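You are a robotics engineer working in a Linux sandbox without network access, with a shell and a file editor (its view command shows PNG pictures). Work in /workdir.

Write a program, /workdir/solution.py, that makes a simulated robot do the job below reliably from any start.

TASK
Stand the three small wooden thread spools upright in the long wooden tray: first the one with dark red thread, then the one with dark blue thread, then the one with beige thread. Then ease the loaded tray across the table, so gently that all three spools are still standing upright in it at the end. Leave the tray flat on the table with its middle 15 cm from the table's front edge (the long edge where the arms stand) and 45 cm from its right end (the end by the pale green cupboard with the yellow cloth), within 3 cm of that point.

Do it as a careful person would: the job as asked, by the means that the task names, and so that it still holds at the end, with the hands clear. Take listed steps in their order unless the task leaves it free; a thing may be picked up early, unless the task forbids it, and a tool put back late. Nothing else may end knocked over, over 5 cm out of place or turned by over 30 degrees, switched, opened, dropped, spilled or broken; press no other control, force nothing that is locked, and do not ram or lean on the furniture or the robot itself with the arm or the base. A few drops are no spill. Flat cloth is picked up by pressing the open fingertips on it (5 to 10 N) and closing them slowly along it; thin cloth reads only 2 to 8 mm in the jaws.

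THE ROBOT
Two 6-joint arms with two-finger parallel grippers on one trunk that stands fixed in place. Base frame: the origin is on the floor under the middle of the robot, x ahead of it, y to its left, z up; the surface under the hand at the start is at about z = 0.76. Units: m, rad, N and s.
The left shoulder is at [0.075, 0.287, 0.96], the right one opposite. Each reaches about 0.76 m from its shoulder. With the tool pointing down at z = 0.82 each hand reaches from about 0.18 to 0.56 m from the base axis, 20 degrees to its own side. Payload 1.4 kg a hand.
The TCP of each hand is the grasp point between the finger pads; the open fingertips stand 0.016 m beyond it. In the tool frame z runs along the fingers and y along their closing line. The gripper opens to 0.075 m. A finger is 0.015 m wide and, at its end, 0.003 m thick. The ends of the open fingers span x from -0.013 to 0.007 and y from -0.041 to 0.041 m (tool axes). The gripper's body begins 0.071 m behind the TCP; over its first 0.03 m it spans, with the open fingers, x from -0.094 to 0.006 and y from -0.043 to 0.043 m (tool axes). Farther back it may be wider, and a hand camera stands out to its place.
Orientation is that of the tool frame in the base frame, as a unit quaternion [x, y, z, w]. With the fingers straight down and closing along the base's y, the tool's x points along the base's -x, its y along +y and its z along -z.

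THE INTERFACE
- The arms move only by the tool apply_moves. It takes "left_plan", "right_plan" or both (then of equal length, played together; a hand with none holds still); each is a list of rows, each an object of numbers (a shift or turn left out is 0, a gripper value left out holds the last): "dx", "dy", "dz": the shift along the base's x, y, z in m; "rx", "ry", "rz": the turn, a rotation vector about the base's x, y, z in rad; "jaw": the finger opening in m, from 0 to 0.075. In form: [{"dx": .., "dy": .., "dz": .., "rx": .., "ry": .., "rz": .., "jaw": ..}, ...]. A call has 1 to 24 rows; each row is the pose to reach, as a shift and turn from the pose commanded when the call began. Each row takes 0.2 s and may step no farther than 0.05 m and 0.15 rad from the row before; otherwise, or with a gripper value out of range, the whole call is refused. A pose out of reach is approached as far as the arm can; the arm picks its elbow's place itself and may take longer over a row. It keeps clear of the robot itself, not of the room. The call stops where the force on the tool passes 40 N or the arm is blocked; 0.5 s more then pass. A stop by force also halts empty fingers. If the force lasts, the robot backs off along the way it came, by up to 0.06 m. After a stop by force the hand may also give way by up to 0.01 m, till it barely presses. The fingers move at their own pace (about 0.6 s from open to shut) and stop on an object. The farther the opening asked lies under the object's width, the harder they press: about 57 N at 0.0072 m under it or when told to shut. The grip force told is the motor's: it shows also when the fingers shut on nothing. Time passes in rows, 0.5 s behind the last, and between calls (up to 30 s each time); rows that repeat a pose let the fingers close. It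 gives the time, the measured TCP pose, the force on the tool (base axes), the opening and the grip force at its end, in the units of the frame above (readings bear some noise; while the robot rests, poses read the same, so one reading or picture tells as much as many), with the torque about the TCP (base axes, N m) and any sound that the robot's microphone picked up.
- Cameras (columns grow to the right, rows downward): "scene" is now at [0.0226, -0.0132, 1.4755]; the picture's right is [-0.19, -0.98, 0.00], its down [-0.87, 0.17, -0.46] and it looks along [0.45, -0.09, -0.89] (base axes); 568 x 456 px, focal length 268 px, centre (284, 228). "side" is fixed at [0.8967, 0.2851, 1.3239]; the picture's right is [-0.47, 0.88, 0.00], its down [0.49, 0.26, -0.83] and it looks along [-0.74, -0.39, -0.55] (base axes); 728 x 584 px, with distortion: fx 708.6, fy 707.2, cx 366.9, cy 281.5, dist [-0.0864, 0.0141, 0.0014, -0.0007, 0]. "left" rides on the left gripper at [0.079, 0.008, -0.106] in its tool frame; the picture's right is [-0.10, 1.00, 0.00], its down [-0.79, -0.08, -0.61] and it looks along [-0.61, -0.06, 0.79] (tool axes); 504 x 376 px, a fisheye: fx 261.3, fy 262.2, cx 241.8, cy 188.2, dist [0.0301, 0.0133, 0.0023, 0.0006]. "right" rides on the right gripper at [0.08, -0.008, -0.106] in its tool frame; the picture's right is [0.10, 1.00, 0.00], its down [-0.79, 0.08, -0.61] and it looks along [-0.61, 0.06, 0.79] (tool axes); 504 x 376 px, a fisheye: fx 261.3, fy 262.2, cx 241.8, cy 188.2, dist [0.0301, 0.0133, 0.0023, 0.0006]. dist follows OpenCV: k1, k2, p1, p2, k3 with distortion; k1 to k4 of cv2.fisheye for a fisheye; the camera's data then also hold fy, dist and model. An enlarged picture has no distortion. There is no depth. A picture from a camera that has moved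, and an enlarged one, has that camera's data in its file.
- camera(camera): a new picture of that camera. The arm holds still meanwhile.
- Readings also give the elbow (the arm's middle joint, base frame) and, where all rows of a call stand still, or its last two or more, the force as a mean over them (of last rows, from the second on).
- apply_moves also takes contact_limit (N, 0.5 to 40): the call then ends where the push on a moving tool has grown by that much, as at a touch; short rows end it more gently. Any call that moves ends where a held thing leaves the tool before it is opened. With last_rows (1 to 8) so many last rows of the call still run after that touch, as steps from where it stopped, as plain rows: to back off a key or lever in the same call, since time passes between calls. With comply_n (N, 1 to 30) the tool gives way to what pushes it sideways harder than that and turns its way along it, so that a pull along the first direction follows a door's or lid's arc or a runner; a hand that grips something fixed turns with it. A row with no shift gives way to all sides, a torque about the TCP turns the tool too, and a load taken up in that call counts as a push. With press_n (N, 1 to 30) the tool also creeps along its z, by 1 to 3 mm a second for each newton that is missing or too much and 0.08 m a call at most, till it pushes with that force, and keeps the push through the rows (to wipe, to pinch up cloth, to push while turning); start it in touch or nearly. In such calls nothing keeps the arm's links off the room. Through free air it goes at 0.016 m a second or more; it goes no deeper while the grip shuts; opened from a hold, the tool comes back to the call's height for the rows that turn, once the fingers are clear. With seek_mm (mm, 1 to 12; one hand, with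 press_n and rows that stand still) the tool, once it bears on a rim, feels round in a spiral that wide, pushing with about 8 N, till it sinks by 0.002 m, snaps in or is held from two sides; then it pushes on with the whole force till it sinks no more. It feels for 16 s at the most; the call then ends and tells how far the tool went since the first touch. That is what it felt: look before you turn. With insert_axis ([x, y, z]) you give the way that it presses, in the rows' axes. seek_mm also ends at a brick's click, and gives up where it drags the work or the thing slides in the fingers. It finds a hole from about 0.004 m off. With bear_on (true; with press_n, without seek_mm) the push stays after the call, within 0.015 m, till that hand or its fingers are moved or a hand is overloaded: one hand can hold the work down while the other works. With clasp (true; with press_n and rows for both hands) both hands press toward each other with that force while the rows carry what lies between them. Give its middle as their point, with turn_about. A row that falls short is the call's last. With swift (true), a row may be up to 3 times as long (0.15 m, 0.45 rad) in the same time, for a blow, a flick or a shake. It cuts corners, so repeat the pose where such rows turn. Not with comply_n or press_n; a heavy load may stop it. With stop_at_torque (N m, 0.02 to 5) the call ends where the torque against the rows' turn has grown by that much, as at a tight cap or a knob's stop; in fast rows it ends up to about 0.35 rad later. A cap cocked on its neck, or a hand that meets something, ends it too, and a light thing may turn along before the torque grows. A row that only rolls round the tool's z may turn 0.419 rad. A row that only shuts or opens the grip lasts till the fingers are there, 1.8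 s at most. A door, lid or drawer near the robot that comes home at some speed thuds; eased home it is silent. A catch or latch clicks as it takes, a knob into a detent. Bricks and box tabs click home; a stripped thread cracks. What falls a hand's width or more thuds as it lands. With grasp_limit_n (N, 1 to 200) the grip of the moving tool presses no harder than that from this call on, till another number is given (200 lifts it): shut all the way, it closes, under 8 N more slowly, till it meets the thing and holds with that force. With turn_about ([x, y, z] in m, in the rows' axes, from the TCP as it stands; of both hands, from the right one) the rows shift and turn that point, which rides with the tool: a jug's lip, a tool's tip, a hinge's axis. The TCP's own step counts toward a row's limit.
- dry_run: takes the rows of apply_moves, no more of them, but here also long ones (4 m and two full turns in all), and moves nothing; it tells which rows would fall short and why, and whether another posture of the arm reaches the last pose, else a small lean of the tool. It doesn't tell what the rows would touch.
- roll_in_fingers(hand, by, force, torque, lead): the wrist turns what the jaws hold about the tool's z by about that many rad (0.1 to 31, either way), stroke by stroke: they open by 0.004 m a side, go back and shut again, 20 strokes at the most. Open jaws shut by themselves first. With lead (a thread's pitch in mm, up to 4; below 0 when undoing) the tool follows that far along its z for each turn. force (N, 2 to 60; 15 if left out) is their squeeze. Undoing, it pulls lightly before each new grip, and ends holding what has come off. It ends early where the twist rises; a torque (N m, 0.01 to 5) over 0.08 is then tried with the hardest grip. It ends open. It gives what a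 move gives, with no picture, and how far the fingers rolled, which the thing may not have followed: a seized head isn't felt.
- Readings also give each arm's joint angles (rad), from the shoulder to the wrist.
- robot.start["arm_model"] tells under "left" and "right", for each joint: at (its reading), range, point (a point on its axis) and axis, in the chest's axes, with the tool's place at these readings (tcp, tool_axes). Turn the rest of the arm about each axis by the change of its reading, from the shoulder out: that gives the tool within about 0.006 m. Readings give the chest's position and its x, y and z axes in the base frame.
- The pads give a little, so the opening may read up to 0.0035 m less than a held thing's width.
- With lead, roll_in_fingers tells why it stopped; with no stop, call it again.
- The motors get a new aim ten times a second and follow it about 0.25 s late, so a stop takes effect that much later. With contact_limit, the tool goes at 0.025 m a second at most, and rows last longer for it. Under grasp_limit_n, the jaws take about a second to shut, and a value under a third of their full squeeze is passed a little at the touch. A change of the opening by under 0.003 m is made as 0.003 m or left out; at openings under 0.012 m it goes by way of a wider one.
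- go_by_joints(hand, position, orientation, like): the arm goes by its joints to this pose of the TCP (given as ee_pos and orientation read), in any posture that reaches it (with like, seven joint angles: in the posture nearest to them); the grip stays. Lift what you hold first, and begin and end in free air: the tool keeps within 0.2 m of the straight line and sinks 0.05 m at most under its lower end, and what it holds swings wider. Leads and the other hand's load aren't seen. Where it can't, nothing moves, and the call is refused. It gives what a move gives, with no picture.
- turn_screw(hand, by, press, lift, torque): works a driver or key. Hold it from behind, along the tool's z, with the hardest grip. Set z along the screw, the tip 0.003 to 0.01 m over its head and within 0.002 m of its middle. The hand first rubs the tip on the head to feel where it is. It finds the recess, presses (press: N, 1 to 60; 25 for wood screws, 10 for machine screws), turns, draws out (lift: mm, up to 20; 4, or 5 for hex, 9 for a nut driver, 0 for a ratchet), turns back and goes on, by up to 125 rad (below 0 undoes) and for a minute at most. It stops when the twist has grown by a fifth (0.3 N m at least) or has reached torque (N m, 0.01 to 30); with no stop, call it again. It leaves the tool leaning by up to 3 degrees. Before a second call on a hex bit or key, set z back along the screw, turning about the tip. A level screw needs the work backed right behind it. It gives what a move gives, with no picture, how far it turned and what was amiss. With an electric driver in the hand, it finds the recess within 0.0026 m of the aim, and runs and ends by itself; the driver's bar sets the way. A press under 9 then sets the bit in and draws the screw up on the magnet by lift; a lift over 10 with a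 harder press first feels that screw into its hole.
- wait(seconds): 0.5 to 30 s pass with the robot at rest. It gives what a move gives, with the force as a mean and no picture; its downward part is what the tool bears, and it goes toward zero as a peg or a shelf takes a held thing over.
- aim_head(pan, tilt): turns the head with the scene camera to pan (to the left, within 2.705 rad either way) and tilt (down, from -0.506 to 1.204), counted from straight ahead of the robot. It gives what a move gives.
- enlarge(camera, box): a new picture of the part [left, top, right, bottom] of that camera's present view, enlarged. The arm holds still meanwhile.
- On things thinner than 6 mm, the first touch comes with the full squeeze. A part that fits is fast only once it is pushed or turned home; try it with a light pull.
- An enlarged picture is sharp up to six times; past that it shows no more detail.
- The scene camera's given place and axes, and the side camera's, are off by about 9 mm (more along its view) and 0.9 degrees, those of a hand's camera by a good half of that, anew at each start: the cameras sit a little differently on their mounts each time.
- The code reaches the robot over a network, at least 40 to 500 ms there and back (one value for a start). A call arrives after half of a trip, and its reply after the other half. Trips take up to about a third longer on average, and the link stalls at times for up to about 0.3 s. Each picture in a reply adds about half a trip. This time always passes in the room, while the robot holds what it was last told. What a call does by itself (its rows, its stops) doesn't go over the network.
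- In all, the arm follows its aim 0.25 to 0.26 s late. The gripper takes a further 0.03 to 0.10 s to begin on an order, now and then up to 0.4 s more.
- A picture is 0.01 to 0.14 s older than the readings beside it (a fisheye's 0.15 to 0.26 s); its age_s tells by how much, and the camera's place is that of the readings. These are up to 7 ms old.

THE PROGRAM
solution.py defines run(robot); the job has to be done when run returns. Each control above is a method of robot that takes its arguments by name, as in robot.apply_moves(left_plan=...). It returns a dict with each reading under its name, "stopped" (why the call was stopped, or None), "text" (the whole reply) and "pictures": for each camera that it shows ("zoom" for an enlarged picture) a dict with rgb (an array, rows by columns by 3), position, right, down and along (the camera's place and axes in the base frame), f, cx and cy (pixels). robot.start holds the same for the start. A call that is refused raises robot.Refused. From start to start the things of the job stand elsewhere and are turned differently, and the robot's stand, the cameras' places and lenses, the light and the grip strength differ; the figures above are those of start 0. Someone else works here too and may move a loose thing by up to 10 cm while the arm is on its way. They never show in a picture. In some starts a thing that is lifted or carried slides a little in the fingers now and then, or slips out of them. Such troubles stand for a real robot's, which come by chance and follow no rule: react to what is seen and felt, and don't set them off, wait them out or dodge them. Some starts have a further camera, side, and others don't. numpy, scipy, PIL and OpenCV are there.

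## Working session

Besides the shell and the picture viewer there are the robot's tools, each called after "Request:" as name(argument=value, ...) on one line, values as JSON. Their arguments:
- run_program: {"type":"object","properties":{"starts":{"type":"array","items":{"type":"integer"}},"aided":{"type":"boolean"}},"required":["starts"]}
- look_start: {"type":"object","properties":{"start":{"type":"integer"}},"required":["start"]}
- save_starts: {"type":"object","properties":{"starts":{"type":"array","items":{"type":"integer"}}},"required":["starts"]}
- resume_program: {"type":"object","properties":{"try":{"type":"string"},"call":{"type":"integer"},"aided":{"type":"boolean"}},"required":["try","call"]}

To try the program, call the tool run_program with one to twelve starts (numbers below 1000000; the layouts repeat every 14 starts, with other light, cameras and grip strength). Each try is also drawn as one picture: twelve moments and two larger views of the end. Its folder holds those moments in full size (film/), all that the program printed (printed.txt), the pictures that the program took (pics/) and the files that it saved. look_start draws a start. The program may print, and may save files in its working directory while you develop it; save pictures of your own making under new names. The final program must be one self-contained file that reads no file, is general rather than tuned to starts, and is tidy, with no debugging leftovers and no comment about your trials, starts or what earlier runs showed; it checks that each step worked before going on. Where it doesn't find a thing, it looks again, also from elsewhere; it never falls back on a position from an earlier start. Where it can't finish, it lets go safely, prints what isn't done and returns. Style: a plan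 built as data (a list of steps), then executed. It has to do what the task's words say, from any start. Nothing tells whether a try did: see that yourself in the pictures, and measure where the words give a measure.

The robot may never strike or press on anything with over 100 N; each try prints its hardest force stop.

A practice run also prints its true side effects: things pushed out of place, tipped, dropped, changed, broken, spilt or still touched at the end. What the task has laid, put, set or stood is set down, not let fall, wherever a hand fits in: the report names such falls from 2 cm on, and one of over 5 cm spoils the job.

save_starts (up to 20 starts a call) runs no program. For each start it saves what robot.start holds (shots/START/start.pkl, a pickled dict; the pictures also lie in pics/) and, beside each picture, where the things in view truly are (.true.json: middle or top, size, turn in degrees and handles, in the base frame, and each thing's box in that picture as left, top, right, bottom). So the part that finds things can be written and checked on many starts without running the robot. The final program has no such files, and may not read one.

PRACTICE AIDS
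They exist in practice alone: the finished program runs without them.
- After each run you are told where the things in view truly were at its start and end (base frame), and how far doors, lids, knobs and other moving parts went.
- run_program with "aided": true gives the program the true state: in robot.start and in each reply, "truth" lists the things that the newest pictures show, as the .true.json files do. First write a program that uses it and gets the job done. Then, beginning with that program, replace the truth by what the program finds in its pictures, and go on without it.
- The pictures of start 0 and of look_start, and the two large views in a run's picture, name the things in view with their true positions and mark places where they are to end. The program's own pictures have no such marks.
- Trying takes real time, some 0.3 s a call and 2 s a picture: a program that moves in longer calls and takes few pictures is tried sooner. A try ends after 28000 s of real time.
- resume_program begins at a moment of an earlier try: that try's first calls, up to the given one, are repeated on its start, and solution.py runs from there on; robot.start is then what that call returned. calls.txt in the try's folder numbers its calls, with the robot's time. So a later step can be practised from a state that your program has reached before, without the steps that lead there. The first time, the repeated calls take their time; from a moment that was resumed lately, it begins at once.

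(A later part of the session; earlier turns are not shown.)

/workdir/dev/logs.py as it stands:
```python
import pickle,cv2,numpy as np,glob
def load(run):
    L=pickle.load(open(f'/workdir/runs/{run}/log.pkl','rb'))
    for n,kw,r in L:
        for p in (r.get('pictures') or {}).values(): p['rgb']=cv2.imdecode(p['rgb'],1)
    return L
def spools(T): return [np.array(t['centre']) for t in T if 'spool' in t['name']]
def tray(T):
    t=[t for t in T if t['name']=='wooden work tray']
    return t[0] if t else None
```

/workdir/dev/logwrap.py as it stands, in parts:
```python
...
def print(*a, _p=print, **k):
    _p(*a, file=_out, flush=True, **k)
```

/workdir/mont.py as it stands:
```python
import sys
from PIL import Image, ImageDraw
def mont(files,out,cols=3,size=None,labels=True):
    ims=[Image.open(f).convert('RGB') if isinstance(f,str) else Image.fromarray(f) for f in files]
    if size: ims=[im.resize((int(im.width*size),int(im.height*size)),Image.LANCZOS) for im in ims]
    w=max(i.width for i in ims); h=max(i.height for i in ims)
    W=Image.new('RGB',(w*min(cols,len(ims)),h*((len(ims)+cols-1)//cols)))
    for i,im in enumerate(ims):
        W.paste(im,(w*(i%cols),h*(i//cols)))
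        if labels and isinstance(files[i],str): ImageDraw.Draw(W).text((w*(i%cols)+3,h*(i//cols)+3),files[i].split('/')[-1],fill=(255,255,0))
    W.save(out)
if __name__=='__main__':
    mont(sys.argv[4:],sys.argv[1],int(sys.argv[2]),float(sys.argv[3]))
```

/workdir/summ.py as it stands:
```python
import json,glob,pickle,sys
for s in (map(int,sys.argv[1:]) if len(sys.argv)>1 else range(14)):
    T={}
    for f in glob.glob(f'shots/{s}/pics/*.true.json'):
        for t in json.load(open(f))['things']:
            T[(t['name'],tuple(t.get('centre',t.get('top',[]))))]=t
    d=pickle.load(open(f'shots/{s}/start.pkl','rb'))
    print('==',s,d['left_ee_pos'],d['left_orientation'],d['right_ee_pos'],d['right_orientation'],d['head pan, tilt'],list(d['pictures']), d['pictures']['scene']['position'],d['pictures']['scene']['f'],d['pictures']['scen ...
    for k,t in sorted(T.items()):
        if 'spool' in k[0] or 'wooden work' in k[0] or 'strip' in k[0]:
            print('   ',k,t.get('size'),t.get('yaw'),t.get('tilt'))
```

View /tmp/a.png

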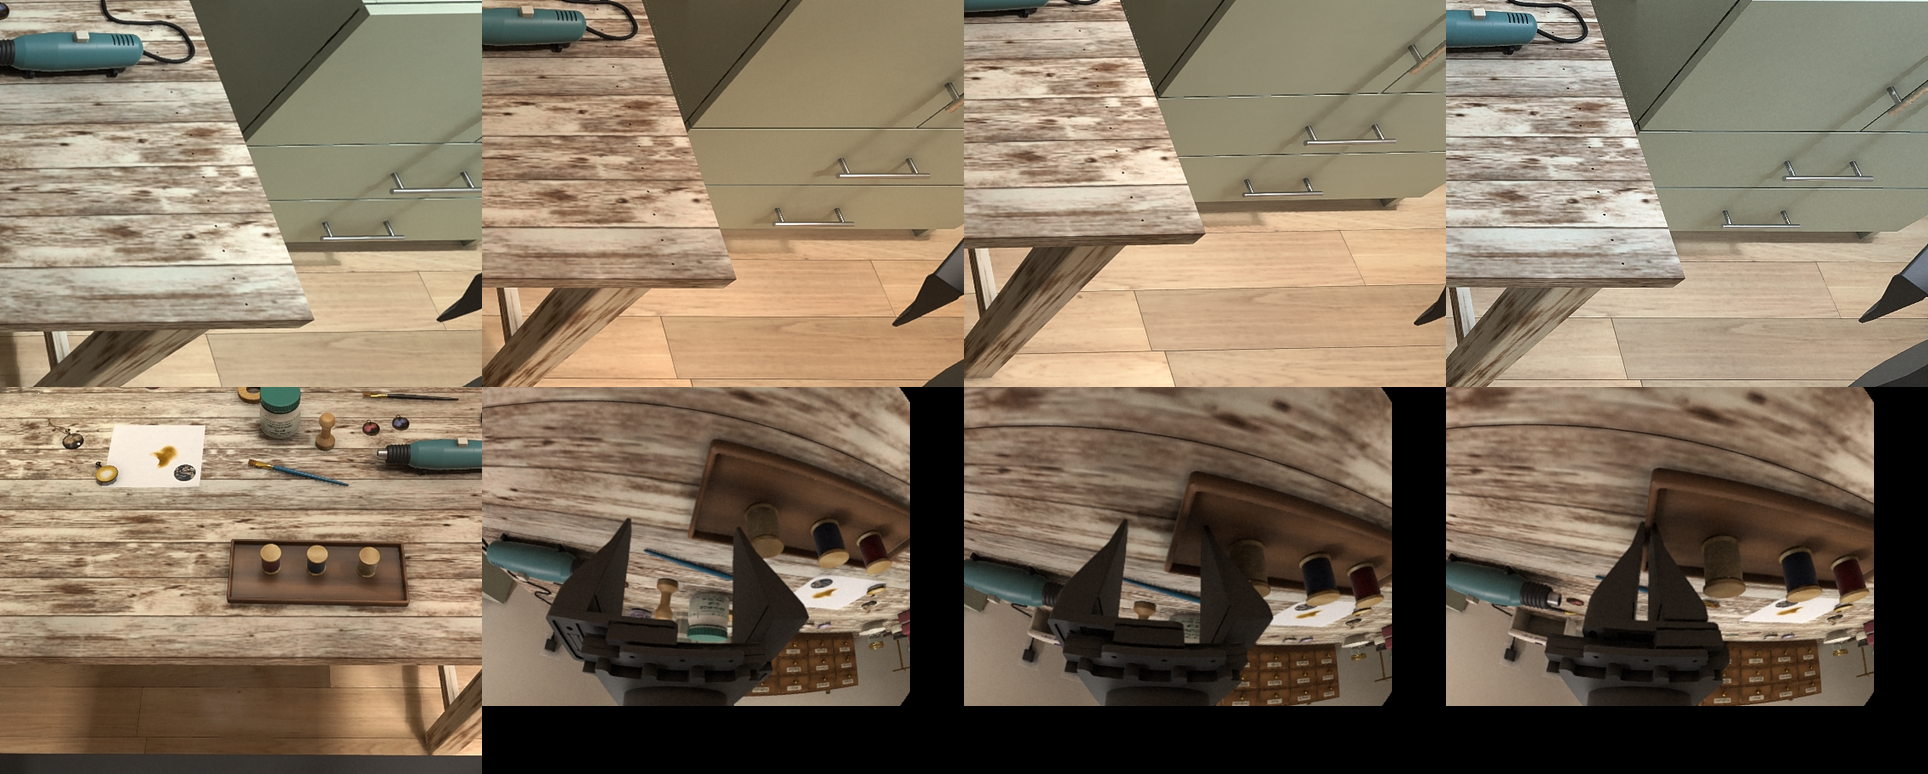

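```bash
cd /workdir/dev; cat > vision.py <<'E'
import cv2
import numpy as np
from scipy.spatial.transform import Rotation

TABLE_Z = 0.76
SPOOL_RADIUS, THREAD_RADIUS, SPOOL_HEIGHT, FLANGE = 0.0155, 0.0135, 0.040, 0.004
TRAY_LENGTH, TRAY_WIDTH, TRAY_HEIGHT, TRAY_WALL, TRAY_FLOOR = 0.27, 0.11, 0.014, 0.005, 0.004
UP = np.array([0.0, 0.0, 1.0])


def unit(v):
    return v / np.linalg.norm(v, axis=-1, keepdims=True)


def heading(angle):
    return np.array([np.cos(angle), np.sin(angle), 0.0])


def ground_grid(centre, half_x, half_y, cell):
    """Level grid of points round centre: rows run along x, columns along y."""
    x, y = np.meshgrid(np.arange(-half_x, half_x, cell), np.arange(-half_y, half_y, cell), indexing="ij")
    return np.dstack([x, y, 0 * x]) + centre


class View:
    """A picture with its camera; colours are read as redness, yellowness and brightness."""

    def __init__(self, picture, white=0.0, shift=0.0):
        self.origin = np.array(picture["position"], float) + shift
        self.axes = np.array([picture["right"], picture["down"], picture["along"]], float)
        self.focal = np.array([picture["f"], picture.get("fy", picture["f"])])
        self.centre = np.array([picture["cx"], picture["cy"]])
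        self.model, self.dist = picture.get("model"), picture.get("dist")
        self.size = np.array(picture["rgb"].shape[1::-1])
        r, g, b = cv2.split(np.log(cv2.GaussianBlur(picture["rgb"].astype("f4"), (0, 0), 0.8) + 4))
        self.tone = (np.dstack([r - g, g - b - 0.8 * (r - g), (r + g + b) / 3]) - white).astype("f4")

    def project(self, points):
        c = (np.asarray(points) - self.origin) @ self.axes.T
        if self.model == "fisheye":
            r = np.hypot(c[..., 0], c[..., 1]) + 1e-12
            angle = np.arctan2(r, c[..., 2])
            xy = c[..., :2] * (angle * np.polyval([*self.dist[::-1], 1], angle ** 2) / r)[..., None]
        else:
            xy = c[..., :2] / np.maximum(c[..., 2:], 1e-3)
            if self.model:
                xy = xy * np.polyval([self.dist[1], self.dist[0], 1], (xy ** 2).sum(-1, keepdims=True))
        return xy * self.focal + self.centre

    def at_pixels(self, uv):
        """Tones at a 2-D array of pixels, NaN outside the picture."""
        uv = uv.astype("f4")
        return cv2.remap(self.tone, uv[..., 0], uv[..., 1], cv2.INTER_LINEAR, borderValue=[np.nan] * 3)

    def at(self, points):
        uv = self.project(points)
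        return self.at_pixels(uv) if uv.ndim == 3 else self.at_pixels(uv[None])[0]

    def table_white(self):
        tones = self.at(ground_grid([0.46, 0.0, TABLE_Z], 0.12, 0.3, 0.004)).reshape(-1, 3)
        tones = tones[np.isfinite(tones[:, 2])]
        return np.median(tones[tones[:, 2] > np.percentile(tones[:, 2], 70)], axis=0)


def fit_outline(view, outline, position, turn, reaches, slack):
    """Moves a rigid outline onto the picture's edges; gives its pose and the share of it that was found.

    outline(eye) gives points, tangents and outward directions in the thing's own frame, and the
    sign of the tone step to expect going inward (None for any). slack holds the expected errors
    of the given position (3) and turn (3); reaches are the search distances, pass by pass.
    """
    start, start_turn, share = np.array(position, float), turn, 0.0
    position = start
    for reach in reaches:
        points, tangents, outward, step = outline(turn.inv().apply(view.origin - position))
        arms = turn.apply(points)
        uv = view.project(position + arms)
        jacobian = np.stack([view.project(position + arms + 1e-4 * e) - uv for e in np.eye(3)], -1) / 1e-4
        along = unit(np.einsum("nij,nj->ni", jacobian, turn.apply(tangents)))
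        normal = along[:, ::-1] * [1, -1]
        normal *= np.sign(np.einsum("ni,nij,nj->n", normal, jacobian, turn.apply(outward)))[:, None]
        gradient = np.einsum("ni,nij->nj", normal, jacobian)
        span = np.maximum(reach * np.linalg.norm(gradient, axis=1), 2.0)
        offsets = span[:, None] * np.linspace(-1, 1, 41)
        line = uv[:, None] + offsets[..., None] * normal[:, None]
        change = view.at_pixels(line - 1.2 * normal[:, None]) - view.at_pixels(line + 1.2 * normal[:, None])
        strength = np.linalg.norm(change * [1.5, 2.0, 0.7], axis=-1) if step is None else change @ step
        seen = np.isfinite(strength).all(1)
        strength = np.nan_to_num(strength)
        best = (strength * np.exp(-0.7 * np.linspace(-1, 1, 41) ** 2)).argmax(1)
        for _ in range(4):
            near = np.clip(best[:, None] + [0, -1, 1], 0, 40)
            best = near[np.arange(len(best)), np.take_along_axis(strength, near, 1).argmax(1)]
        gap = offsets[np.arange(len(best)), best]
        trust = np.clip(strength[np.arange(len(best)), best] / 0.1 - 0.5, 0, 1) * seen * (best % 40 > 0)
        rows = np.c_[gradient, np.cross(arms, gradient)]
        drift = np.r_[position - start, (turn * start_turn.inv()).as_rotvec()]
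        prior, delta = np.diag(np.array(slack, float) ** -2), np.zeros(6)
        for scale in (0.6, 0.4, 0.25, 0.15, 0.15):
            weight = 0.3 * trust / (1 + ((gap - rows @ delta) / np.maximum(scale * span, 0.7)) ** 2) ** 2
            delta = np.linalg.solve((rows.T * weight) @ rows + prior, (rows.T * weight) @ gap - prior @ drift)
        position, turn = position + delta[:3], Rotation.from_rotvec(delta[3:]) * turn
        share = (trust * (np.abs(gap - rows @ delta) < 1.5)).sum() / max(seen.sum(), 0.5 * len(seen))
    return position, turn, share


def spool_outline(eye):
    """Visible edges of a spool; its frame has the origin in the middle of an end face, the body below."""
    facing, parts = np.arctan2(eye[1], eye[0]), []

    def arc(radius, z, first, last, count):
        angles = facing + np.radians(np.linspace(first, last, count))
        out = np.c_[np.cos(angles), np.sin(angles), 0 * angles]
        parts.append((radius * out + z * UP, np.cross(UP, out), out))

    arc(SPOOL_RADIUS, 0, 85, 275, 44)
    arc(SPOOL_RADIUS, -FLANGE, -80, 80, 24)
    arc(SPOOL_RADIUS, -SPOOL_HEIGHT, -80, 80, 24)
    half = np.arccos(min(1.0, THREAD_RADIUS / np.hypot(eye[0], eye[1])))
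    hidden = FLANGE + 0.008 * abs(eye[2]) / np.hypot(eye[0], eye[1])
    heights = -np.linspace(min(hidden, 0.024), 0.028, 10)[:, None]
    for out in (heading(facing - half), heading(facing + half)):
        parts.append((THREAD_RADIUS * out + heights * UP, UP + 0 * heights, out + 0 * heights))
    return (*map(np.concatenate, zip(*parts)), None)


def tray_outline(eye):
    """Silhouette of the tray; its frame has the origin under its middle and x along its length."""
    parts, half = [], np.array([TRAY_LENGTH / 2, TRAY_WIDTH / 2, 0])
    for side in range(4):
        out = heading(side * np.pi / 2)
        along = np.cross(UP, out)
        extent = abs(along @ half) - 0.008
        spots = np.linspace(-extent, extent, 36 if side % 2 else 24)[:, None]
        z = 0.001 if eye @ out > abs(out @ half) else TRAY_HEIGHT - 0.001
        parts.append((out * half + spots * along + z * UP, along + 0 * spots, out + 0 * spots))
    return (*map(np.concatenate, zip(*parts)), np.array([1.0, 0.0, -0.4]))


def peaks(score, grid, count, apart):
    score, found = score.copy(), []
    for _ in range(count):
        index = np.unravel_index(score.argmax(), score.shape)
        found.append((score[index], grid[index]))
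        score[np.linalg.norm(grid - grid[index], axis=-1) < apart] = -1
    return found


def spool_tops(view, grid, count):
    """Places on a level grid that look like a spool's pale wooden end, the best first."""
    cell = grid[1, 0, 0] - grid[0, 0, 0]
    wood = np.clip(np.nan_to_num(view.at(grid)[..., 1]) / 0.14, 0, 1)
    n = int(0.023 / cell)
    r = cell * np.hypot(*np.mgrid[-n:n + 1, -n:n + 1])
    disc, ring = r < SPOOL_RADIUS - 0.001, (r > SPOOL_RADIUS + 0.002) & (r < 0.023)
    score = cv2.filter2D(wood, -1, disc / disc.sum() - ring / ring.sum())
    return [place for value, place in peaks(score, grid, count, 0.022) if value > 0.25]


def tray_guess(view, grid):
    """Middle and heading of the best tray-coloured rectangle on a level grid."""
    cell = grid[1, 0, 0] - grid[0, 0, 0]
    tone = view.at(grid)
    brown = np.clip(np.minimum(tone[..., 0] / 0.15, -tone[..., 2] / 0.45), 0, 1)
    brown = np.nan_to_num(brown - 0.5)
    n = int(0.165 / cell)
    offsets, best = cell * np.dstack(np.mgrid[-n:n + 1, -n:n + 1]), []
    for angle in np.radians(np.arange(0, 180, 4)):
        beyond = np.maximum(np.abs(offsets @ heading(angle)[:2]) - TRAY_LENGTH / 2,
                            np.abs(offsets @ heading(angle + np.pi / 2)[:2]) - TRAY_WIDTH / 2)
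        inside, ring = beyond < 0, (beyond > 0) & (beyond < 0.02)
        score = cv2.filter2D(brown, -1, inside / inside.sum() - ring / ring.sum(), borderType=cv2.BORDER_CONSTANT)
        best.append((*peaks(score, grid, 1, 0)[0], angle))
    return max(best, key=lambda b: b[0])
E
cat > t1.py <<'E'
from logs import *; from view import RUNS
from vision import *
import time
for run in RUNS:
    L=load(run); white=View(L[3][2]['pictures']['scene']).table_white()
    v=View(L[4][2]['pictures']['zoom'],white); T=L[4][2]['truth']; t0=time.time()
    s,c,ang=tray_guess(v,ground_grid([0.48,0.04,0.77],0.24,0.32,0.004)); c=c*[1,1,0]+[0,0,0.76]
    p,R,sh=fit_outline(v,tray_outline,c,Rotation.from_euler('z',ang),(0.01,0.005,0.003,0.002),[0.02,0.02,0.012,0.015,0.015,0.1])
    tc=np.array(tray(T)['centre'])-[0,0,0.007]
    print(run,'tray %.2f %.2f'%(s,sh),np.round(1000*(p-tc),1),R.as_euler('xyz',degrees=True).round(1),v.table_white().round(2),end=' | ')
    tr=spools(T)
    for c in spool_tops(v,ground_grid([0.48,0.04,0.8],0.24,0.32,0.0015),7):
        p,R,sh=fit_outline(v,spool_outline,c,Rotation.identity(),(0.003,0.002,0.002),[0.01,0.01,0.003,0.01,0.01,0.01])
        d=min([p-t-[0,0,0.02] for t in tr],key=np.linalg.norm)
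        print('%.2f'%sh,np.round(1000*d[:2]).astype(int) if np.linalg.norm(d)<0.04 else 'X',end=' ')
    print('%.1f'%(time.time()-t0))
E
python3 t1.py
```

```text
005_start0 tray 0.72 1.00 [  8.    6.8 -21.6] [ 0.7  0.1 90.9] [-0.  0.  0.] | 0.94 [-7  4] 0.92 [-5  6] 0.60 X 0.72 X 0.60 X 0.47 X 0.48 X 0.3
006_start1 tray 0.65 1.00 [  7.3 -11.5 -18.3] [ 1.1  0.1 89.9] [ 0.   0.  -0.1] | 0.92 [ -5 -10] 1.00 [ -4 -11] 0.71 X 0.62 X 0.97 [ -5 -12] 0.76 X 0.47 X 0.2
006_start2 tray 0.68 1.00 [ 17.5   1.2 -32.3] [ 0.8  0.  91. ] [-0.   -0.    0.05] | 0.99 [ 0 -6] 0.99 [ 3 -4] 0.53 X 0.72 X 0.58 X 0.87 [5 0] 0.52 X 0.2
006_start3 tray 0.72 0.65 [  5.6   6.9 -17.9] [ 0.2  0.1 89.7] [-0.   -0.   -0.06] | 1.00 [-4  2] 0.99 [-5  3] 0.71 X 0.57 X 0.66 X 0.94 [-5  6] 0.76 X 0.2
006_start4 tray 0.69 1.00 [ 20.7  -5.  -31.1] [ 0.9  0.1 89.9] [-0.   -0.    0.08] | 0.99 [ 2 -6] 0.96 [ 2 -8] 0.66 X 0.61 X 0.88 [ 2 -5] 0.75 X 0.51 X 0.2
006_start5 tray 0.70 0.97 [ 21.5   0.5 -21.7] [ 1.  -0.  90.8] [ 0.    0.   -0.04] | 0.90 [11 -7] 0.74 X 0.90 [ 9 -4] 0.58 X 0.62 X 0.50 X 0.87 [11 -1] 0.2
006_start6 tray 0.63 0.99 [  4.6   7.1 -24.4] [ 0.8  0.1 91.2] [-0.    0.    0.01] | 1.00 [-9  6] 0.61 X 0.56 X 0.98 [-6  7] 0.72 X 0.52 X 0.51 X 0.2
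006_start7 tray 0.70 0.98 [ 13.9 -13.5  -6.1] [ 0.6 -0.1 89.8] [-0.   -0.    0.04] | 0.98 [  9 -14] 1.00 [  9 -14] 1.00 [  8 -15] 0.77 X 0.60 X 0.58 X 0.72 X 0.2
006_start8 tray 0.66 1.00 [  3.2  18.4 -25.8] [ 0.9 -0.1 89.7] [-0.01  0.   -0.04] | 0.94 [-8 15] 0.97 [-9 15] 0.57 X 0.73 X 0.59 X 0.91 [-10  15] 0.69 X 0.2
006_start9 tray 0.70 0.87 [-16.1   2.9 -15.9] [-0.4 -0.1 90.7] [-0.    0.   -0.06] | 0.95 [-19  -1] 0.58 X 0.97 [-19   1] 0.62 X 0.60 X 0.92 [-18   4] 0.76 X 0.2
005_start10 tray 0.69 1.00 [  5.8  16.2 -10.2] [ 0.6  0.1 91.2] [-0.    0.    0.01] | 1.00 [-1 13] 0.96 [-5 14] 0.98 [2 8] 0.52 [-17  12] 0.48 X 0.41 X 0.72 X 0.2
006_start11 tray 0.61 1.00 [ 21.5   1.5 -13.4] [ 0.3  0.1 89.8] [-0.    0.   -0.01] | 0.96 [12  2] 0.96 [10  0] 0.39 X 0.93 [10  0] 0.55 X 0.43 [-11   1] 0.75 X 0.2
006_start12 tray 0.72 1.00 [ 17.   15.1 -19.9] [ 0.4 -0.3 89.2] [ 0.   -0.   -0.03] | 1.00 [ 5 15] 0.60 X 0.76 X 0.62 X 0.88 [ 4 14] 0.59 [-17  21] 0.52 X 0.2
006_start13 tray 0.71 0.97 [ 10.    9.  -17.8] [ 0.5 -0.1 90. ] [ 0.    0.   -0.05] | 0.98 [3 7] 0.95 [2 8] 0.66 X 0.53 X 0.89 [2 8] 0.69 X 0.41 [-21   6] 0.2
```

```bash
cd /workdir/dev; cat > draw.py <<'E'
import sys; sys.path.append('/workdir')
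from mont import mont
import cv2,numpy as np
def overlay(pic,v,items,k=1,crop=None):
    im=cv2.resize(pic['rgb'],None,fx=k,fy=k,interpolation=cv2.INTER_CUBIC); im=(255*(im/255.)**0.75).astype('u1')
    for outline,p,R in items:
        uv=v.project(p+R.apply(outline(R.inv().apply(v.origin-p))[0]))
        for u in uv: cv2.circle(im,tuple(np.round((u+0.5)*k-0.5).astype(int).tolist()),1,(0,255,0),-1)
    if crop is not None:
        c=(v.project(crop[0])*k).astype(int); w,h=crop[1:]
        im=np.pad(im,((h,h),(w,w),(0,0)))[max(0,c[1]):c[1]+2*h,max(0,c[0]):c[0]+2*w]
    return im
E
python3 - <<'E'
from logs import *; from view import RUNS
from vision import *; from draw import *
L=load(RUNS[4]); white=View(L[3][2]['pictures']['scene']).table_white()
pic=L[4][2]['pictures']['zoom'];v=View(pic,white)
s,c,ang=tray_guess(v,ground_grid([0.48,0.04,0.77],0.24,0.32,0.004)); c=c*[1,1,0]+[0,0,0.76]
p,R,sh=fit_outline(v,tray_outline,c,Rotation.from_euler('z',ang),(0.01,0.005,0.003,0.002),[0.02,0.02,0.012,0.015,0.015,0.1])
ims=[overlay(pic,v,[(tray_outline,p,R)],3,(p,400,220))]
pics=[(p,r) for n,kw,r in L for p in (r.get('pictures') or {}).values()]
pic,r=pics[-12]; v=View(pic,white)
tc=np.array(tray(pics[-14][1]['truth'])['centre'])-[0,0,0.007] if tray(pics[-14][1]['truth']) else None
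p,R,sh=fit_outline(v,tray_outline,tc,Rotation.from_euler('z',np.pi/2),(0.012,0.006,0.003,0.002),[0.02,0.02,0.012,0.06,0.06,0.1]); print(p-tc,R.as_euler('xyz',degrees=True),sh)
ims.append(overlay(pic,v,[(tray_outline,p,R)],1.6)[:440])
for i in (10,12):
    pic,r=pics[i]; v=View(pic,white); c=max(spools(L[4][2]['truth']),key=lambda c:c[1])+[0,0,0.02]
    g=spool_tops(v,ground_grid(c,0.05,0.05,0.001),1)[0]
    p,R,sh=fit_outline(v,spool_outline,g,Rotation.identity(),(0.003,0.003,0.002,0.001),[0.01,0.01,0.01,0.07,0.07,0.01]); print(g-c,p-c,R.as_euler('xyz',degrees=True),sh)
    ims.append(overlay(pic,v,[(spool_outline,p,R)],2.2,(p-[0,0,0.02],400,220)))
mont(ims,'/tmp/a.png',2)
E
```

```text
[0.0063795  0.01062721 0.00495906] [-6.50010737e-02  1.12696069e+00  8.77014287e+01] 0.43696555445591606
[-0.005 -0.006  0.   ] [ 0.00367898 -0.01063268 -0.00860008] [-1.77582823  0.99373825 -0.01395814] 0.9989746579088498
[-0.008 -0.002  0.   ] [ 0.00568647 -0.00763955 -0.00606857] [-2.47840554  0.55648744 -0.02241962] 1.0
```

View /tmp/a.png

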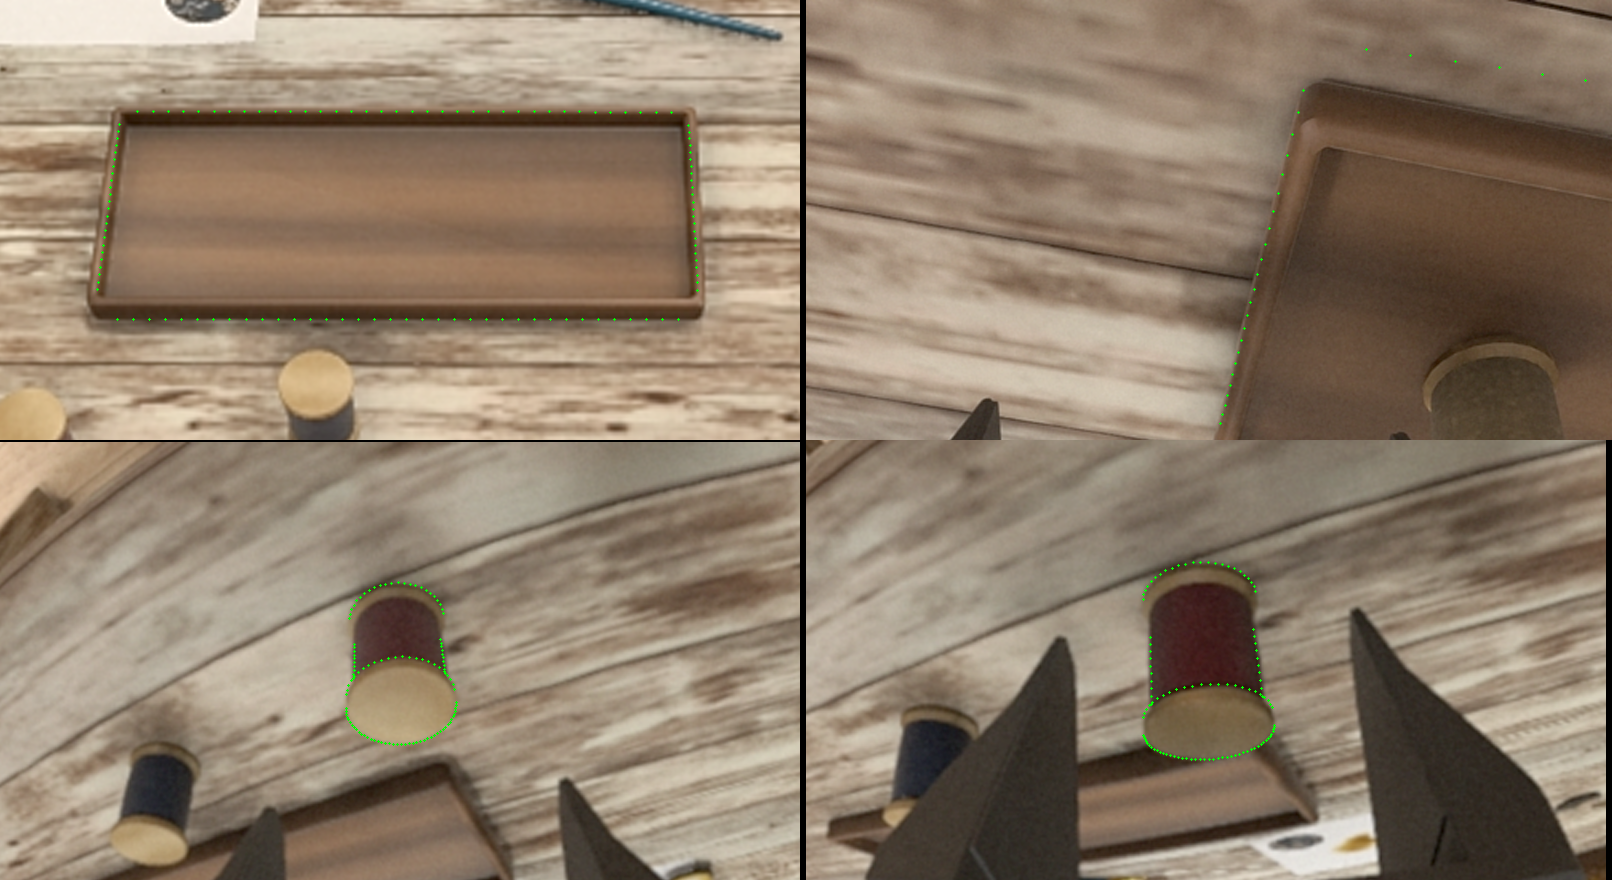

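```bash
cd /workdir/dev; python3 - <<'E'
s=open('vision.py').read()
s=s.replace('''    def __init__(self, picture, white=0.0, shift=0.0):''','''    def __init__(self, picture, white=1.0, shift=0.0):''')
s=s.replace('''        r, g, b = cv2.split(np.log(cv2.GaussianBlur(picture["rgb"].astype("f4"), (0, 0), 0.8) + 4))
        self.tone = (np.dstack([r - g, g - b - 0.8 * (r - g), (r + g + b) / 3]) - white).astype("f4")
''','''        self.colour = ((cv2.GaussianBlur(picture["rgb"].astype("f4"), (0, 0), 0.7) + 4) / white).astype("f4")
''')
i=s.index('    def at_pixels'); j=s.index('def fit_outline')
s=s[:i]+'''    def at_pixels(self, uv):
        """Colours at a 2-D array of pixels, NaN outside the picture."""
        uv = uv.astype("f4")
        return cv2.remap(self.colour, uv[..., 0], uv[..., 1], cv2.INTER_LINEAR, borderValue=[np.nan] * 3)

    def at(self, points):
        """Redness, yellowness and brightness at points in the room, all 0 for the table's pale paint."""
        uv = self.project(points)
        return np.log(self.at_pixels(uv) if uv.ndim == 3 else self.at_pixels(uv[None])[0]) @ TONES.T

    def table_white(self):
        colours = self.at_pixels(self.project(ground_grid([0.46, 0.0, TABLE_Z], 0.12, 0.3, 0.004)))
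        colours = colours[np.isfinite(colours[..., 1])]
        return np.median(colours[colours[:, 1] > np.percentile(colours[:, 1], 70)], axis=0)

    def hide(self, points):
        """Blanks the part of the picture that these points span."""
        hull = cv2.convexHull(self.project(points).astype("i4"))
        mask = cv2.fillConvexPoly(np.zeros(self.colour.shape[:2], "u1"), hull, 1)
        self.colour[cv2.dilate(mask, np.ones((9, 9), "u1")) > 0] = np.nan


'''+s[j:]
s=s.replace('UP = np','TONES = np.array([[1, -1, 0], [-0.8, 1.8, -1], [1 / 3, 1 / 3, 1 / 3]])\nUP = np')
s=s.replace('''        change = view.at_pixels(line - 1.2 * normal[:, None]) - view.at_pixels(line + 1.2 * normal[:, None])
''','''        inner, outer = (view.at_pixels(line + side * normal[:, None]) for side in (-1.2, 1.2))
        change = (inner - outer) @ TONES.T / (inner + outer).mean((1, 2), keepdims=True) * 2
''')
s=s.replace("np.array([1.0, 0.0, -0.4]))","np.array([1.0, 0.0, -0.8]))")
s+='''

FINGER_Z = np.array([0.016, 0.0, -0.02, -0.04, -0.052])
FINGER_FLARE = np.array([-0.004, -0.018, -0.036, -0.056, -0.094])
FINGER_BACK = np.array([0.003, 0.006, 0.013, 0.021, 0.027])
'''
open('vision.py','w').write(s)
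E
python3 t1.py | cut -c1-100
python3 - <<'E'
from logs import *; from view import RUNS
from vision import *; from draw import *
import pickle
ims=[]
for k in (0,1,4,9):
  L=load(RUNS[k]); done=set()
  for n,kw,r in L:
    if 'left_ee_pos' in r: st=r
    if n=='enlarge' and kw['camera']!='scene' and kw['camera'] not in done and st[kw['camera']+'_grip_width']>0.07:
        h=kw['camera']; done.add(h); pic=r['pictures']['zoom']; v=View(pic)
        R=Rotation.from_quat(st[h+'_orientation']); t=np.array(st[h+'_ee_pos'])
        z=np.linspace(0.016,-0.03,15); x=np.interp(-z,-FINGER_Z,FINGER_FLARE); b=np.interp(-z,-FINGER_Z,FINGER_BACK)
        P=np.concatenate([np.c_[x,s*0.0375+0*z,z] for s in (1,-1)]+[np.c_[0.007+0*z,s*(0.0375+b),z] for s in (1,-1)])
        ims.append(overlay(pic,v,[(lambda e:(P,),t,R)],1)[200:])
mont(ims,'/tmp/a.png',4)
E
```

```text
005_start0 tray 0.72 0.98 [-5.5  6.8  0.1] [ 0.7  0.  91. ] [1. 1. 1.] | 0.89 [-7  4] 0.91 [-5  6] 0
006_start1 tray 0.66 0.86 [ -6.9 -11.9   4.1] [ 0.3  0.  89.9] [0.91 0.91 0.9 ] | 0.92 [ -5 -10] 0.9
006_start2 tray 0.68 0.96 [ 5.1 -1.7 -8. ] [ 0.6 -0.1 91.3] [1.05 1.05 1.05] | 1.00 [ 0 -6] 0.97 [ 2
006_start3 tray 0.73 0.88 [-3.5  4.4 -7.7] [ 0.6 -0.  89.9] [0.93 0.94 0.94] | 1.00 [-4  2] 0.94 [-5
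006_start4 tray 0.69 0.97 [ 5.8 -6.  -9.6] [ 0.9  0.  90.1] [1.07 1.08 1.09] | 1.00 [ 2 -6] 0.91 [ 1
006_start5 tray 0.71 0.86 [ 9.2 -3.  -6.4] [-0.4  0.1 91.2] [0.96 0.96 0.96] | 0.71 [11 -6] 0.83 [ 9
006_start6 tray 0.64 0.98 [-2.4  9.7 -9.6] [ 0.3  0.1 91.2] [1.01 1.01 1.02] | 0.96 [-9  6] 0.70 X 0
006_start7 tray 0.71 0.97 [ 13.4 -13.5  -4.9] [ 0.3  0.1 89.8] [1.04 1.04 1.04] | 1.00 [  8 -14] 0.9
006_start8 tray 0.68 0.99 [ -3.8  19.  -12.8] [ 0.6 -0.2 89.7] [0.95 0.96 0.96] | 0.95 [-8 15] 0.97 
006_start9 tray 0.69 0.86 [-21.6   1.7  -6.3] [-0.4 -0.1 91. ] [0.94 0.94 0.94] | 0.91 [-20  -1] 0.6
005_start10 tray 0.71 0.97 [-10.1  12.8  11.5] [ 0.8 -0.2 91.4] [1.01 1.01 1.01] | 1.00 [-2 13] 0.98
006_start11 tray 0.62 0.98 [13.1  2.5 -1. ] [ 0.2  0.1 89.9] [0.99 0.99 0.99] | 0.97 [12  2] 0.96 [1
006_start12 tray 0.74 0.84 [ 1.1 12.9  4.1] [ 0.2 -0.3 89.1] [0.98 0.97 0.97] | 1.00 [ 5 14] 0.65 X 
006_start13 tray 0.73 0.97 [ 3.2  8.7 -6.2] [ 0.5 -0.3 89.9] [0.94 0.95 0.94] | 0.95 [2 7] 0.90 [2 8
```

View /tmp/a.png

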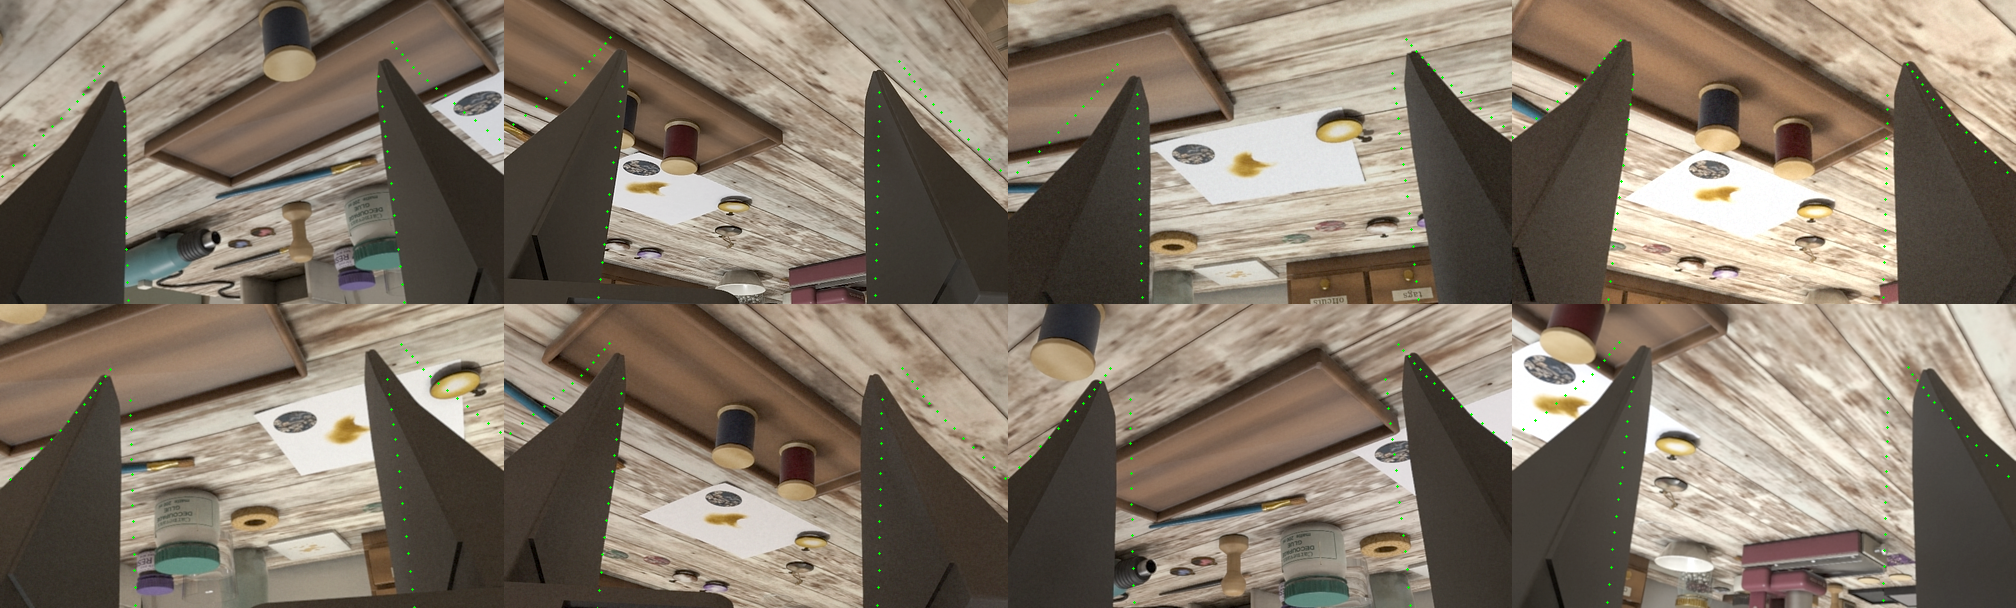

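Request:
save_starts(starts=[14,15,16,17,18,19,20,21,22,23,24,25,26,27,28,29,30,31,32,33])

```text
shots/14: start.pkl, pics/000_scene.true.json, pics/000_right.true.json, pics/000_left.true.json, pics/000_side.true.json
shots/15: start.pkl, pics/000_scene.true.json, pics/000_right.true.json, pics/000_left.true.json, pics/000_side.true.json
shots/16: start.pkl, pics/000_scene.true.json, pics/000_right.true.json, pics/000_left.true.json, pics/000_side.true.json
shots/17: start.pkl, pics/000_scene.true.json, pics/000_right.true.json, pics/000_left.true.json, pics/000_side.true.json
shots/18: start.pkl, pics/000_scene.true.json, pics/000_right.true.json, pics/000_left.true.json, pics/000_side.true.json
shots/19: start.pkl, pics/000_scene.true.json, pics/000_right.true.json, pics/000_left.true.json, pics/000_side.true.json
shots/20: start.pkl, pics/000_scene.true.json, pics/000_right.true.json, pics/000_left.true.json, pics/000_side.true.json
shots/21: start.pkl, pics/000_scene.true.json, pics/000_right.true.json, pics/000_left.true.json, pics/000_side.true.json
shots/22: start.pkl, pics/000_scene.true.json, pics/000_right.true.json, pics/000_left.true.json, pics/000_side.true.json
shots/23: start.pkl, pics/000_scene.true.json, pics/000_right.true.json, pics/000_left.true.json, pics/000_side.true.json
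shots/24: start.pkl, pics/000_scene.true.json, pics/000_right.true.json, pics/000_left.true.json, pics/000_side.true.json
shots/25: start.pkl, pics/000_scene.true.json, pics/000_right.true.json, pics/000_left.true.json, pics/000_side.true.json
shots/26: start.pkl, pics/000_scene.true.json, pics/000_right.true.json, pics/000_left.true.json, pics/000_side.true.json
shots/27: start.pkl, pics/000_scene.true.json, pics/000_right.true.json, pics/000_left.true.json, pics/000_side.true.json
shots/28: start.pkl, pics/000_scene.true.json, pics/000_right.true.json, pics/000_left.true.json, pics/000_side.true.json
shots/29: start.pkl, pics/000_scene.true.json, pics/000_right.true.json, pics/000_left.true.json, pics/000_side.true.json
shots/30: start.pkl, pics/000_scene.true.json, pics/000_right.true.json, pics/000_left.true.json, pics/000_side.true.json
shots/31: start.pkl, pics/000_scene.true.json, pics/000_right.true.json, pics/000_left.true.json, pics/000_side.true.json
shots/32: start.pkl, pics/000_scene.true.json, pics/000_right.true.json, pics/000_left.true.json, pics/000_side.true.json
shots/33: start.pkl, pics/000_scene.true.json, pics/000_right.true.json, pics/000_left.true.json, pics/000_side.true.json
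```

```bash
cd /workdir; python3 summ.py $(seq 14 33) | grep -E '==|tray' | sed -E 's/\[[^]]*1\.0, [^]]*\]//g' | cut -c1-190 | paste - - | cut -c1-230 | head -8; cd dev; cat > fing.py <<'E'
from vision import *
import pickle
from scipy.optimize import least_squares
from scipy.spatial import cKDTree
def poly(m,s):
    yA,yB,yD,yE,yF,zt=m
    V=np.array([(-0.036,yA,-0.02),(-0.004,yB,zt),(0.006,yB,zt),(0.006,yD,zt),(0.007,yE,-0.008),(0.007,yF,-0.025)])
    V[:,1]=s*(V[:,1]+0.0375); return V
def outline_for(m):
    def outline(eye):
        parts=[]
        for s in (1,-1):
            V=poly(m,s)
            for a,b,n,out in zip(V[:-1],V[1:],(10,4,3,10,5),([0,-s,0],[0,-s,0],[0,0,1],[0,s,0],[0,s,0])):
                t=(np.arange(n)[:,None]+0.5)/n
                parts.append((a+t*(b-a),b-a+0*t,np.array(out)+0*t))
        return (*map(np.concatenate,zip(*parts)),np.array([0,0,-1.0]))
    return outline
if __name__=='__main__':
    data=[]
    for s in range(34):
        d=pickle.load(open(f'../shots/{s}/start.pkl','rb'))
        for h in ('left','right'):
            data.append((View(d['pictures'][h],200.),np.array(d[h+'_ee_pos']),Rotation.from_quat(d[h+'_orientation'])))
    m=np.array([0,0,0.003,0.008,0.016,0.016])
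    for it in range(5):
        o=outline_for(m); A=[];B=[];S=[]
        for v,t,R in data:
            p,Q,sh=fit_outline(v,o,t,R,(0.014,0.007,0.003,0.002),[0.006]*3+[0.001,0.001,0.001])
            S.append(np.r_[R.inv().apply(p-t),sh])
            P,T,O,_=o(None); uv=v.project(p+Q.apply(P)); al=unit(v.project(p+Q.apply(P+0.01*T))-uv); n=al[:,::-1]*[1,-1]
            n*=np.sign(((v.project(p+Q.apply(P+1e-3*O))-uv)*n).sum(1))[:,None]
            off=np.linspace(-5,5,101); line=uv[:,None]+off[:,None]*n[:,None]
            g=(v.at_pixels(line+0.7*n[:,None])-v.at_pixels(line-0.7*n[:,None])).mean(2); gap=off[g.argmax(1)]; w=(g.max(1)>0.1)*1.
            J=np.stack([((v.project(p+Q.apply(outline_for(m+1e-4*e)(None)[0]))-uv)*n).sum(1)/1e-4 for e in np.eye(6)],1)
            K=np.stack([((v.project(p+Q.apply(P+1e-4*e))-uv)*n).sum(1)/1e-4 for e in np.eye(3)],1)
            A.append((J,K,gap,w))
        S=np.array(S); print(it,(m*1000).round(2),'mean',(S.mean(0)*[1000,1000,1000,1]).round(2),'sd',(S.std(0)*1000).round(1)[:3],'minshare',S[:,3].min().round(2))
        def res(x):
            sh=x[6:].reshape(-1,3)
            return np.concatenate([w*(J@x[:6]+K@d-gap)/0.5 for (J,K,gap,w),d in zip(A,sh)]+[((S[:,:3]+sh).mean(0)/0.0002)])
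        m=m+least_squares(res,np.zeros(6+3*len(A)),x_scale=1e-3,loss='soft_l1',max_nfev=8).x[:6]
    print((S[:,:3]*1000).round(1).T, S[0::2].mean(0),S[1::2].mean(0))
E
python3 fing.py
```

```text
== 14 [0.2531, 0.1, 1.0145]  [0.2502, -0.1088, 1.0212]  [-0.408, 1.152] ['scene', 'right', 'left', 'side'] [ 0.0133 -0.0257  1.4712] 234.9 (456, 568, 3) None 261.3 (376, 504, 3) fisheye	    ('wooden work tray', (0.504, 0.009, 0.76
== 15 [0.2865, 0.1737, 1.0002]  [0.3252, -0.0797, 0.9571]  [-0.375, 1.166] ['scene', 'right', 'left', 'side'] [ 0.0131 -0.0232  1.4704] 250.1 (456, 568, 3) None 261.3 (376, 504, 3) fisheye	    ('wooden work tray', (0.547, 0.036, 0
== 16 [0.3512, 0.1792, 0.9564]  [0.3137, -0.1093, 0.9564]  [-0.119, 1.009] ['scene', 'right', 'left', 'side'] [ 0.0294 -0.009   1.4814] 214.2 (456, 568, 3) None 261.3 (376, 504, 3) fisheye	    ('wooden work tray', (0.436, 0.096, 0
== 17 [0.3229, 0.5269, 0.9581]  [0.2603, -0.0851, 1.0066]  [-0.421, 0.925] ['scene', 'right', 'left', 'side'] [ 0.0287 -0.0334  1.4879] 269.9 (456, 568, 3) None 261.3 (376, 504, 3) fisheye	    ('wooden work tray', (0.549, 0.027, 0
== 18 [0.3499, 0.1842, 0.9566]  [0.326, -0.0777, 0.9568]  [-0.257, 0.979] ['scene', 'right', 'left', 'side'] [ 0.0295 -0.0198  1.4835] 276.0 (456, 568, 3) None 261.3 (376, 504, 3) fisheye	    ('wooden work tray', (0.528, 0.058, 0.
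== 19 [0.3143, 0.1106, 0.9573]  [0.2985, -0.1504, 0.9897]  [-0.368, 0.946] ['scene', 'right', 'left', 'side'] [ 0.029  -0.0289  1.4862] 214.8 (456, 568, 3) None 261.3 (376, 504, 3) fisheye	    ('wooden work tray', (0.483, 0.059, 0
== 20 [0.2659, 0.0681, 0.9962]  [0.2899, -0.1646, 1.0247]  [-0.349, 0.942] ['scene', 'right', 'left', 'side'] [ 0.0297 -0.0276  1.4865] 217.2 (456, 568, 3) None 261.3 (376, 504, 3) fisheye	    ('wooden work tray', (0.426, -0.013, 
== 21 [0.3164, 0.2368, 0.9555]  [0.2717, -0.0149, 0.9571]  [-0.127, 1.049] ['scene', 'right', 'left', 'side'] [ 0.0263 -0.0093  1.4784] 227.0 (456, 568, 3) None 261.3 (376, 504, 3) fisheye	    ('wooden work tray', (0.495, 0.135, 0
0 [ 0.  0.  3.  8. 16. 16.] mean [-1.58 -1.34 -1.82  0.71] sd [3.9 3.1 4.8] minshare 0.56
1 [-0.14 -0.65  2.18  6.27 13.18 19.05] mean [ 0.56 -1.28 -5.25  0.96] sd [3.9 3.  5.1] minshare 0.82
2 [-2.67 -3.62 -1.02  2.7   9.77 17.41] mean [  6.47  -1.18 -13.2    0.95] sd [3.6 2.7 4.8] minshare 0.69
3 [-2.76 -3.83 -1.26  2.44  9.49 17.19] mean [  6.87  -1.17 -13.61   0.95] sd [3.6 2.7 4.8] minshare 0.74
4 [-2.83 -3.92 -1.35  2.34  9.4  17.16] mean [  7.04  -1.17 -13.87   0.95] sd [3.6 2.7 4.8] minshare 0.69
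[[  3.4   1.2   6.8  10.8  14.8   0.4   3.6   4.7   4.6  -0.2   7.6  10.4
    9.9   8.1  18.    6.5   1.3   4.6  13.5   9.9   5.9   7.5   8.7   8.1
    7.1   8.    6.8   3.5   3.3   9.3   0.4   3.2   6.1   6.5   7.3   8.3
   12.5   6.9   9.8   7.    5.8   5.    2.2   4.9   3.4   7.4   5.8   3.6
   10.8  10.5   7.8  11.3   8.   11.4   7.9   9.3   2.9  14.5   5.6   7.3
    7.9   7.1  10.8   6.    2.4  10.1   8.9   3.8]
 [  0.2  -1.7   3.4  -0.5   1.   -2.4   0.1  -0.7  -3.5  -3.    0.1   0.9
   -2.2   0.3  -0.9  -1.2  -4.4  -1.1   1.    4.9  -2.5   1.   -2.   -2.4
   -0.8  -5.4   0.2   0.3  -7.4   1.3  -4.8   1.6  -5.3  -4.7  -2.   -1.4
   -1.9   0.1   0.8  -1.   -2.4  -3.1  -0.1  -3.1  -1.6  -4.    0.5  -4.
    3.9   4.4  -2.5  -2.8  -1.9  -1.1   0.7  -8.9  -2.3   2.7   1.8  -2.3
   -1.7  -3.2   3.9   1.7  -2.9  -3.6  -5.2   3.6]
 [-13.9  -6.  -14.6 -15.7 -22.6  -9.3 -16.5 -18.1  -8.6  -3.8 -10.9 -15.5
  -19.7 -19.8 -11.4 -15.8 -13.1 -17.8 -26.7 -16.1 -12.6 -16.4  -8.8 -18.7
  -19.8 -11.  -12.4 -11.2  -1.9 -13.6  -8.9 -13.7 -12.4 -20.  -18.1 -15.9
  -17.9 -14.  -13.5 -11.7 -12.9 -13.1  -5.1  -6.3  -8.8 -20.4  -9.2 -17.5
  -15.  -19.6 -15.9 -17.5 -10.1 -15.4  -9.2 -16.4  -4.4 -17.6 -15.5 -15.3
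   -7.3 -18.3 -15.3 -18.8  -6.7 -17.7 -14.9 -10.7]] [ 0.00710845 -0.00119113 -0.01277814  0.95159377] [ 0.00697469 -0.00114601 -0.01496058  0.9483332 ]
```

```bash
cd /workdir/dev; sed -i 's|\[((S\[:,:3\]+sh).mean(0)/0.0002)\]|[((S[:,:3]+sh).mean(0)/0.00001)]|; s|,loss=.soft_l1.,max_nfev=8||; s|w=(g.max(1)>0.1)\*1\.|w=(g.max(1)>0.1)/np.sqrt(1+(gap/1.5)**2)|; s|print((S\[:,:3\]\*1000).round(1).T, |print(|' fing.py; python3 fing.py
```

```text
0 [ 0.  0.  3.  8. 16. 16.] mean [-1.58 -1.34 -1.82  0.71] sd [3.9 3.1 4.8] minshare 0.56
1 [ 0.77 -0.4   2.72  5.3  11.15 14.06] mean [ 0.19 -1.31  0.16  0.96] sd [3.9 3.1 5.2] minshare 0.83
2 [ 0.78 -0.33  2.7   5.65 11.2  14.54] mean [ 0.   -1.3  -0.02  0.96] sd [3.9 3.1 5.2] minshare 0.83
3 [ 0.79 -0.33  2.69  5.66 11.18 14.56] mean [ 0.   -1.3  -0.01  0.96] sd [3.9 3.1 5.2] minshare 0.8
4 [ 0.79 -0.33  2.69  5.65 11.18 14.57] mean [ 0.01 -1.3  -0.03  0.96] sd [3.9 3.1 5.2] minshare 0.81
[ 8.39763529e-05 -2.16364963e-03  1.11337734e-03  9.60063598e-01] [-6.96701135e-05 -4.45453968e-04 -1.17606805e-03  9.62892207e-01]
```

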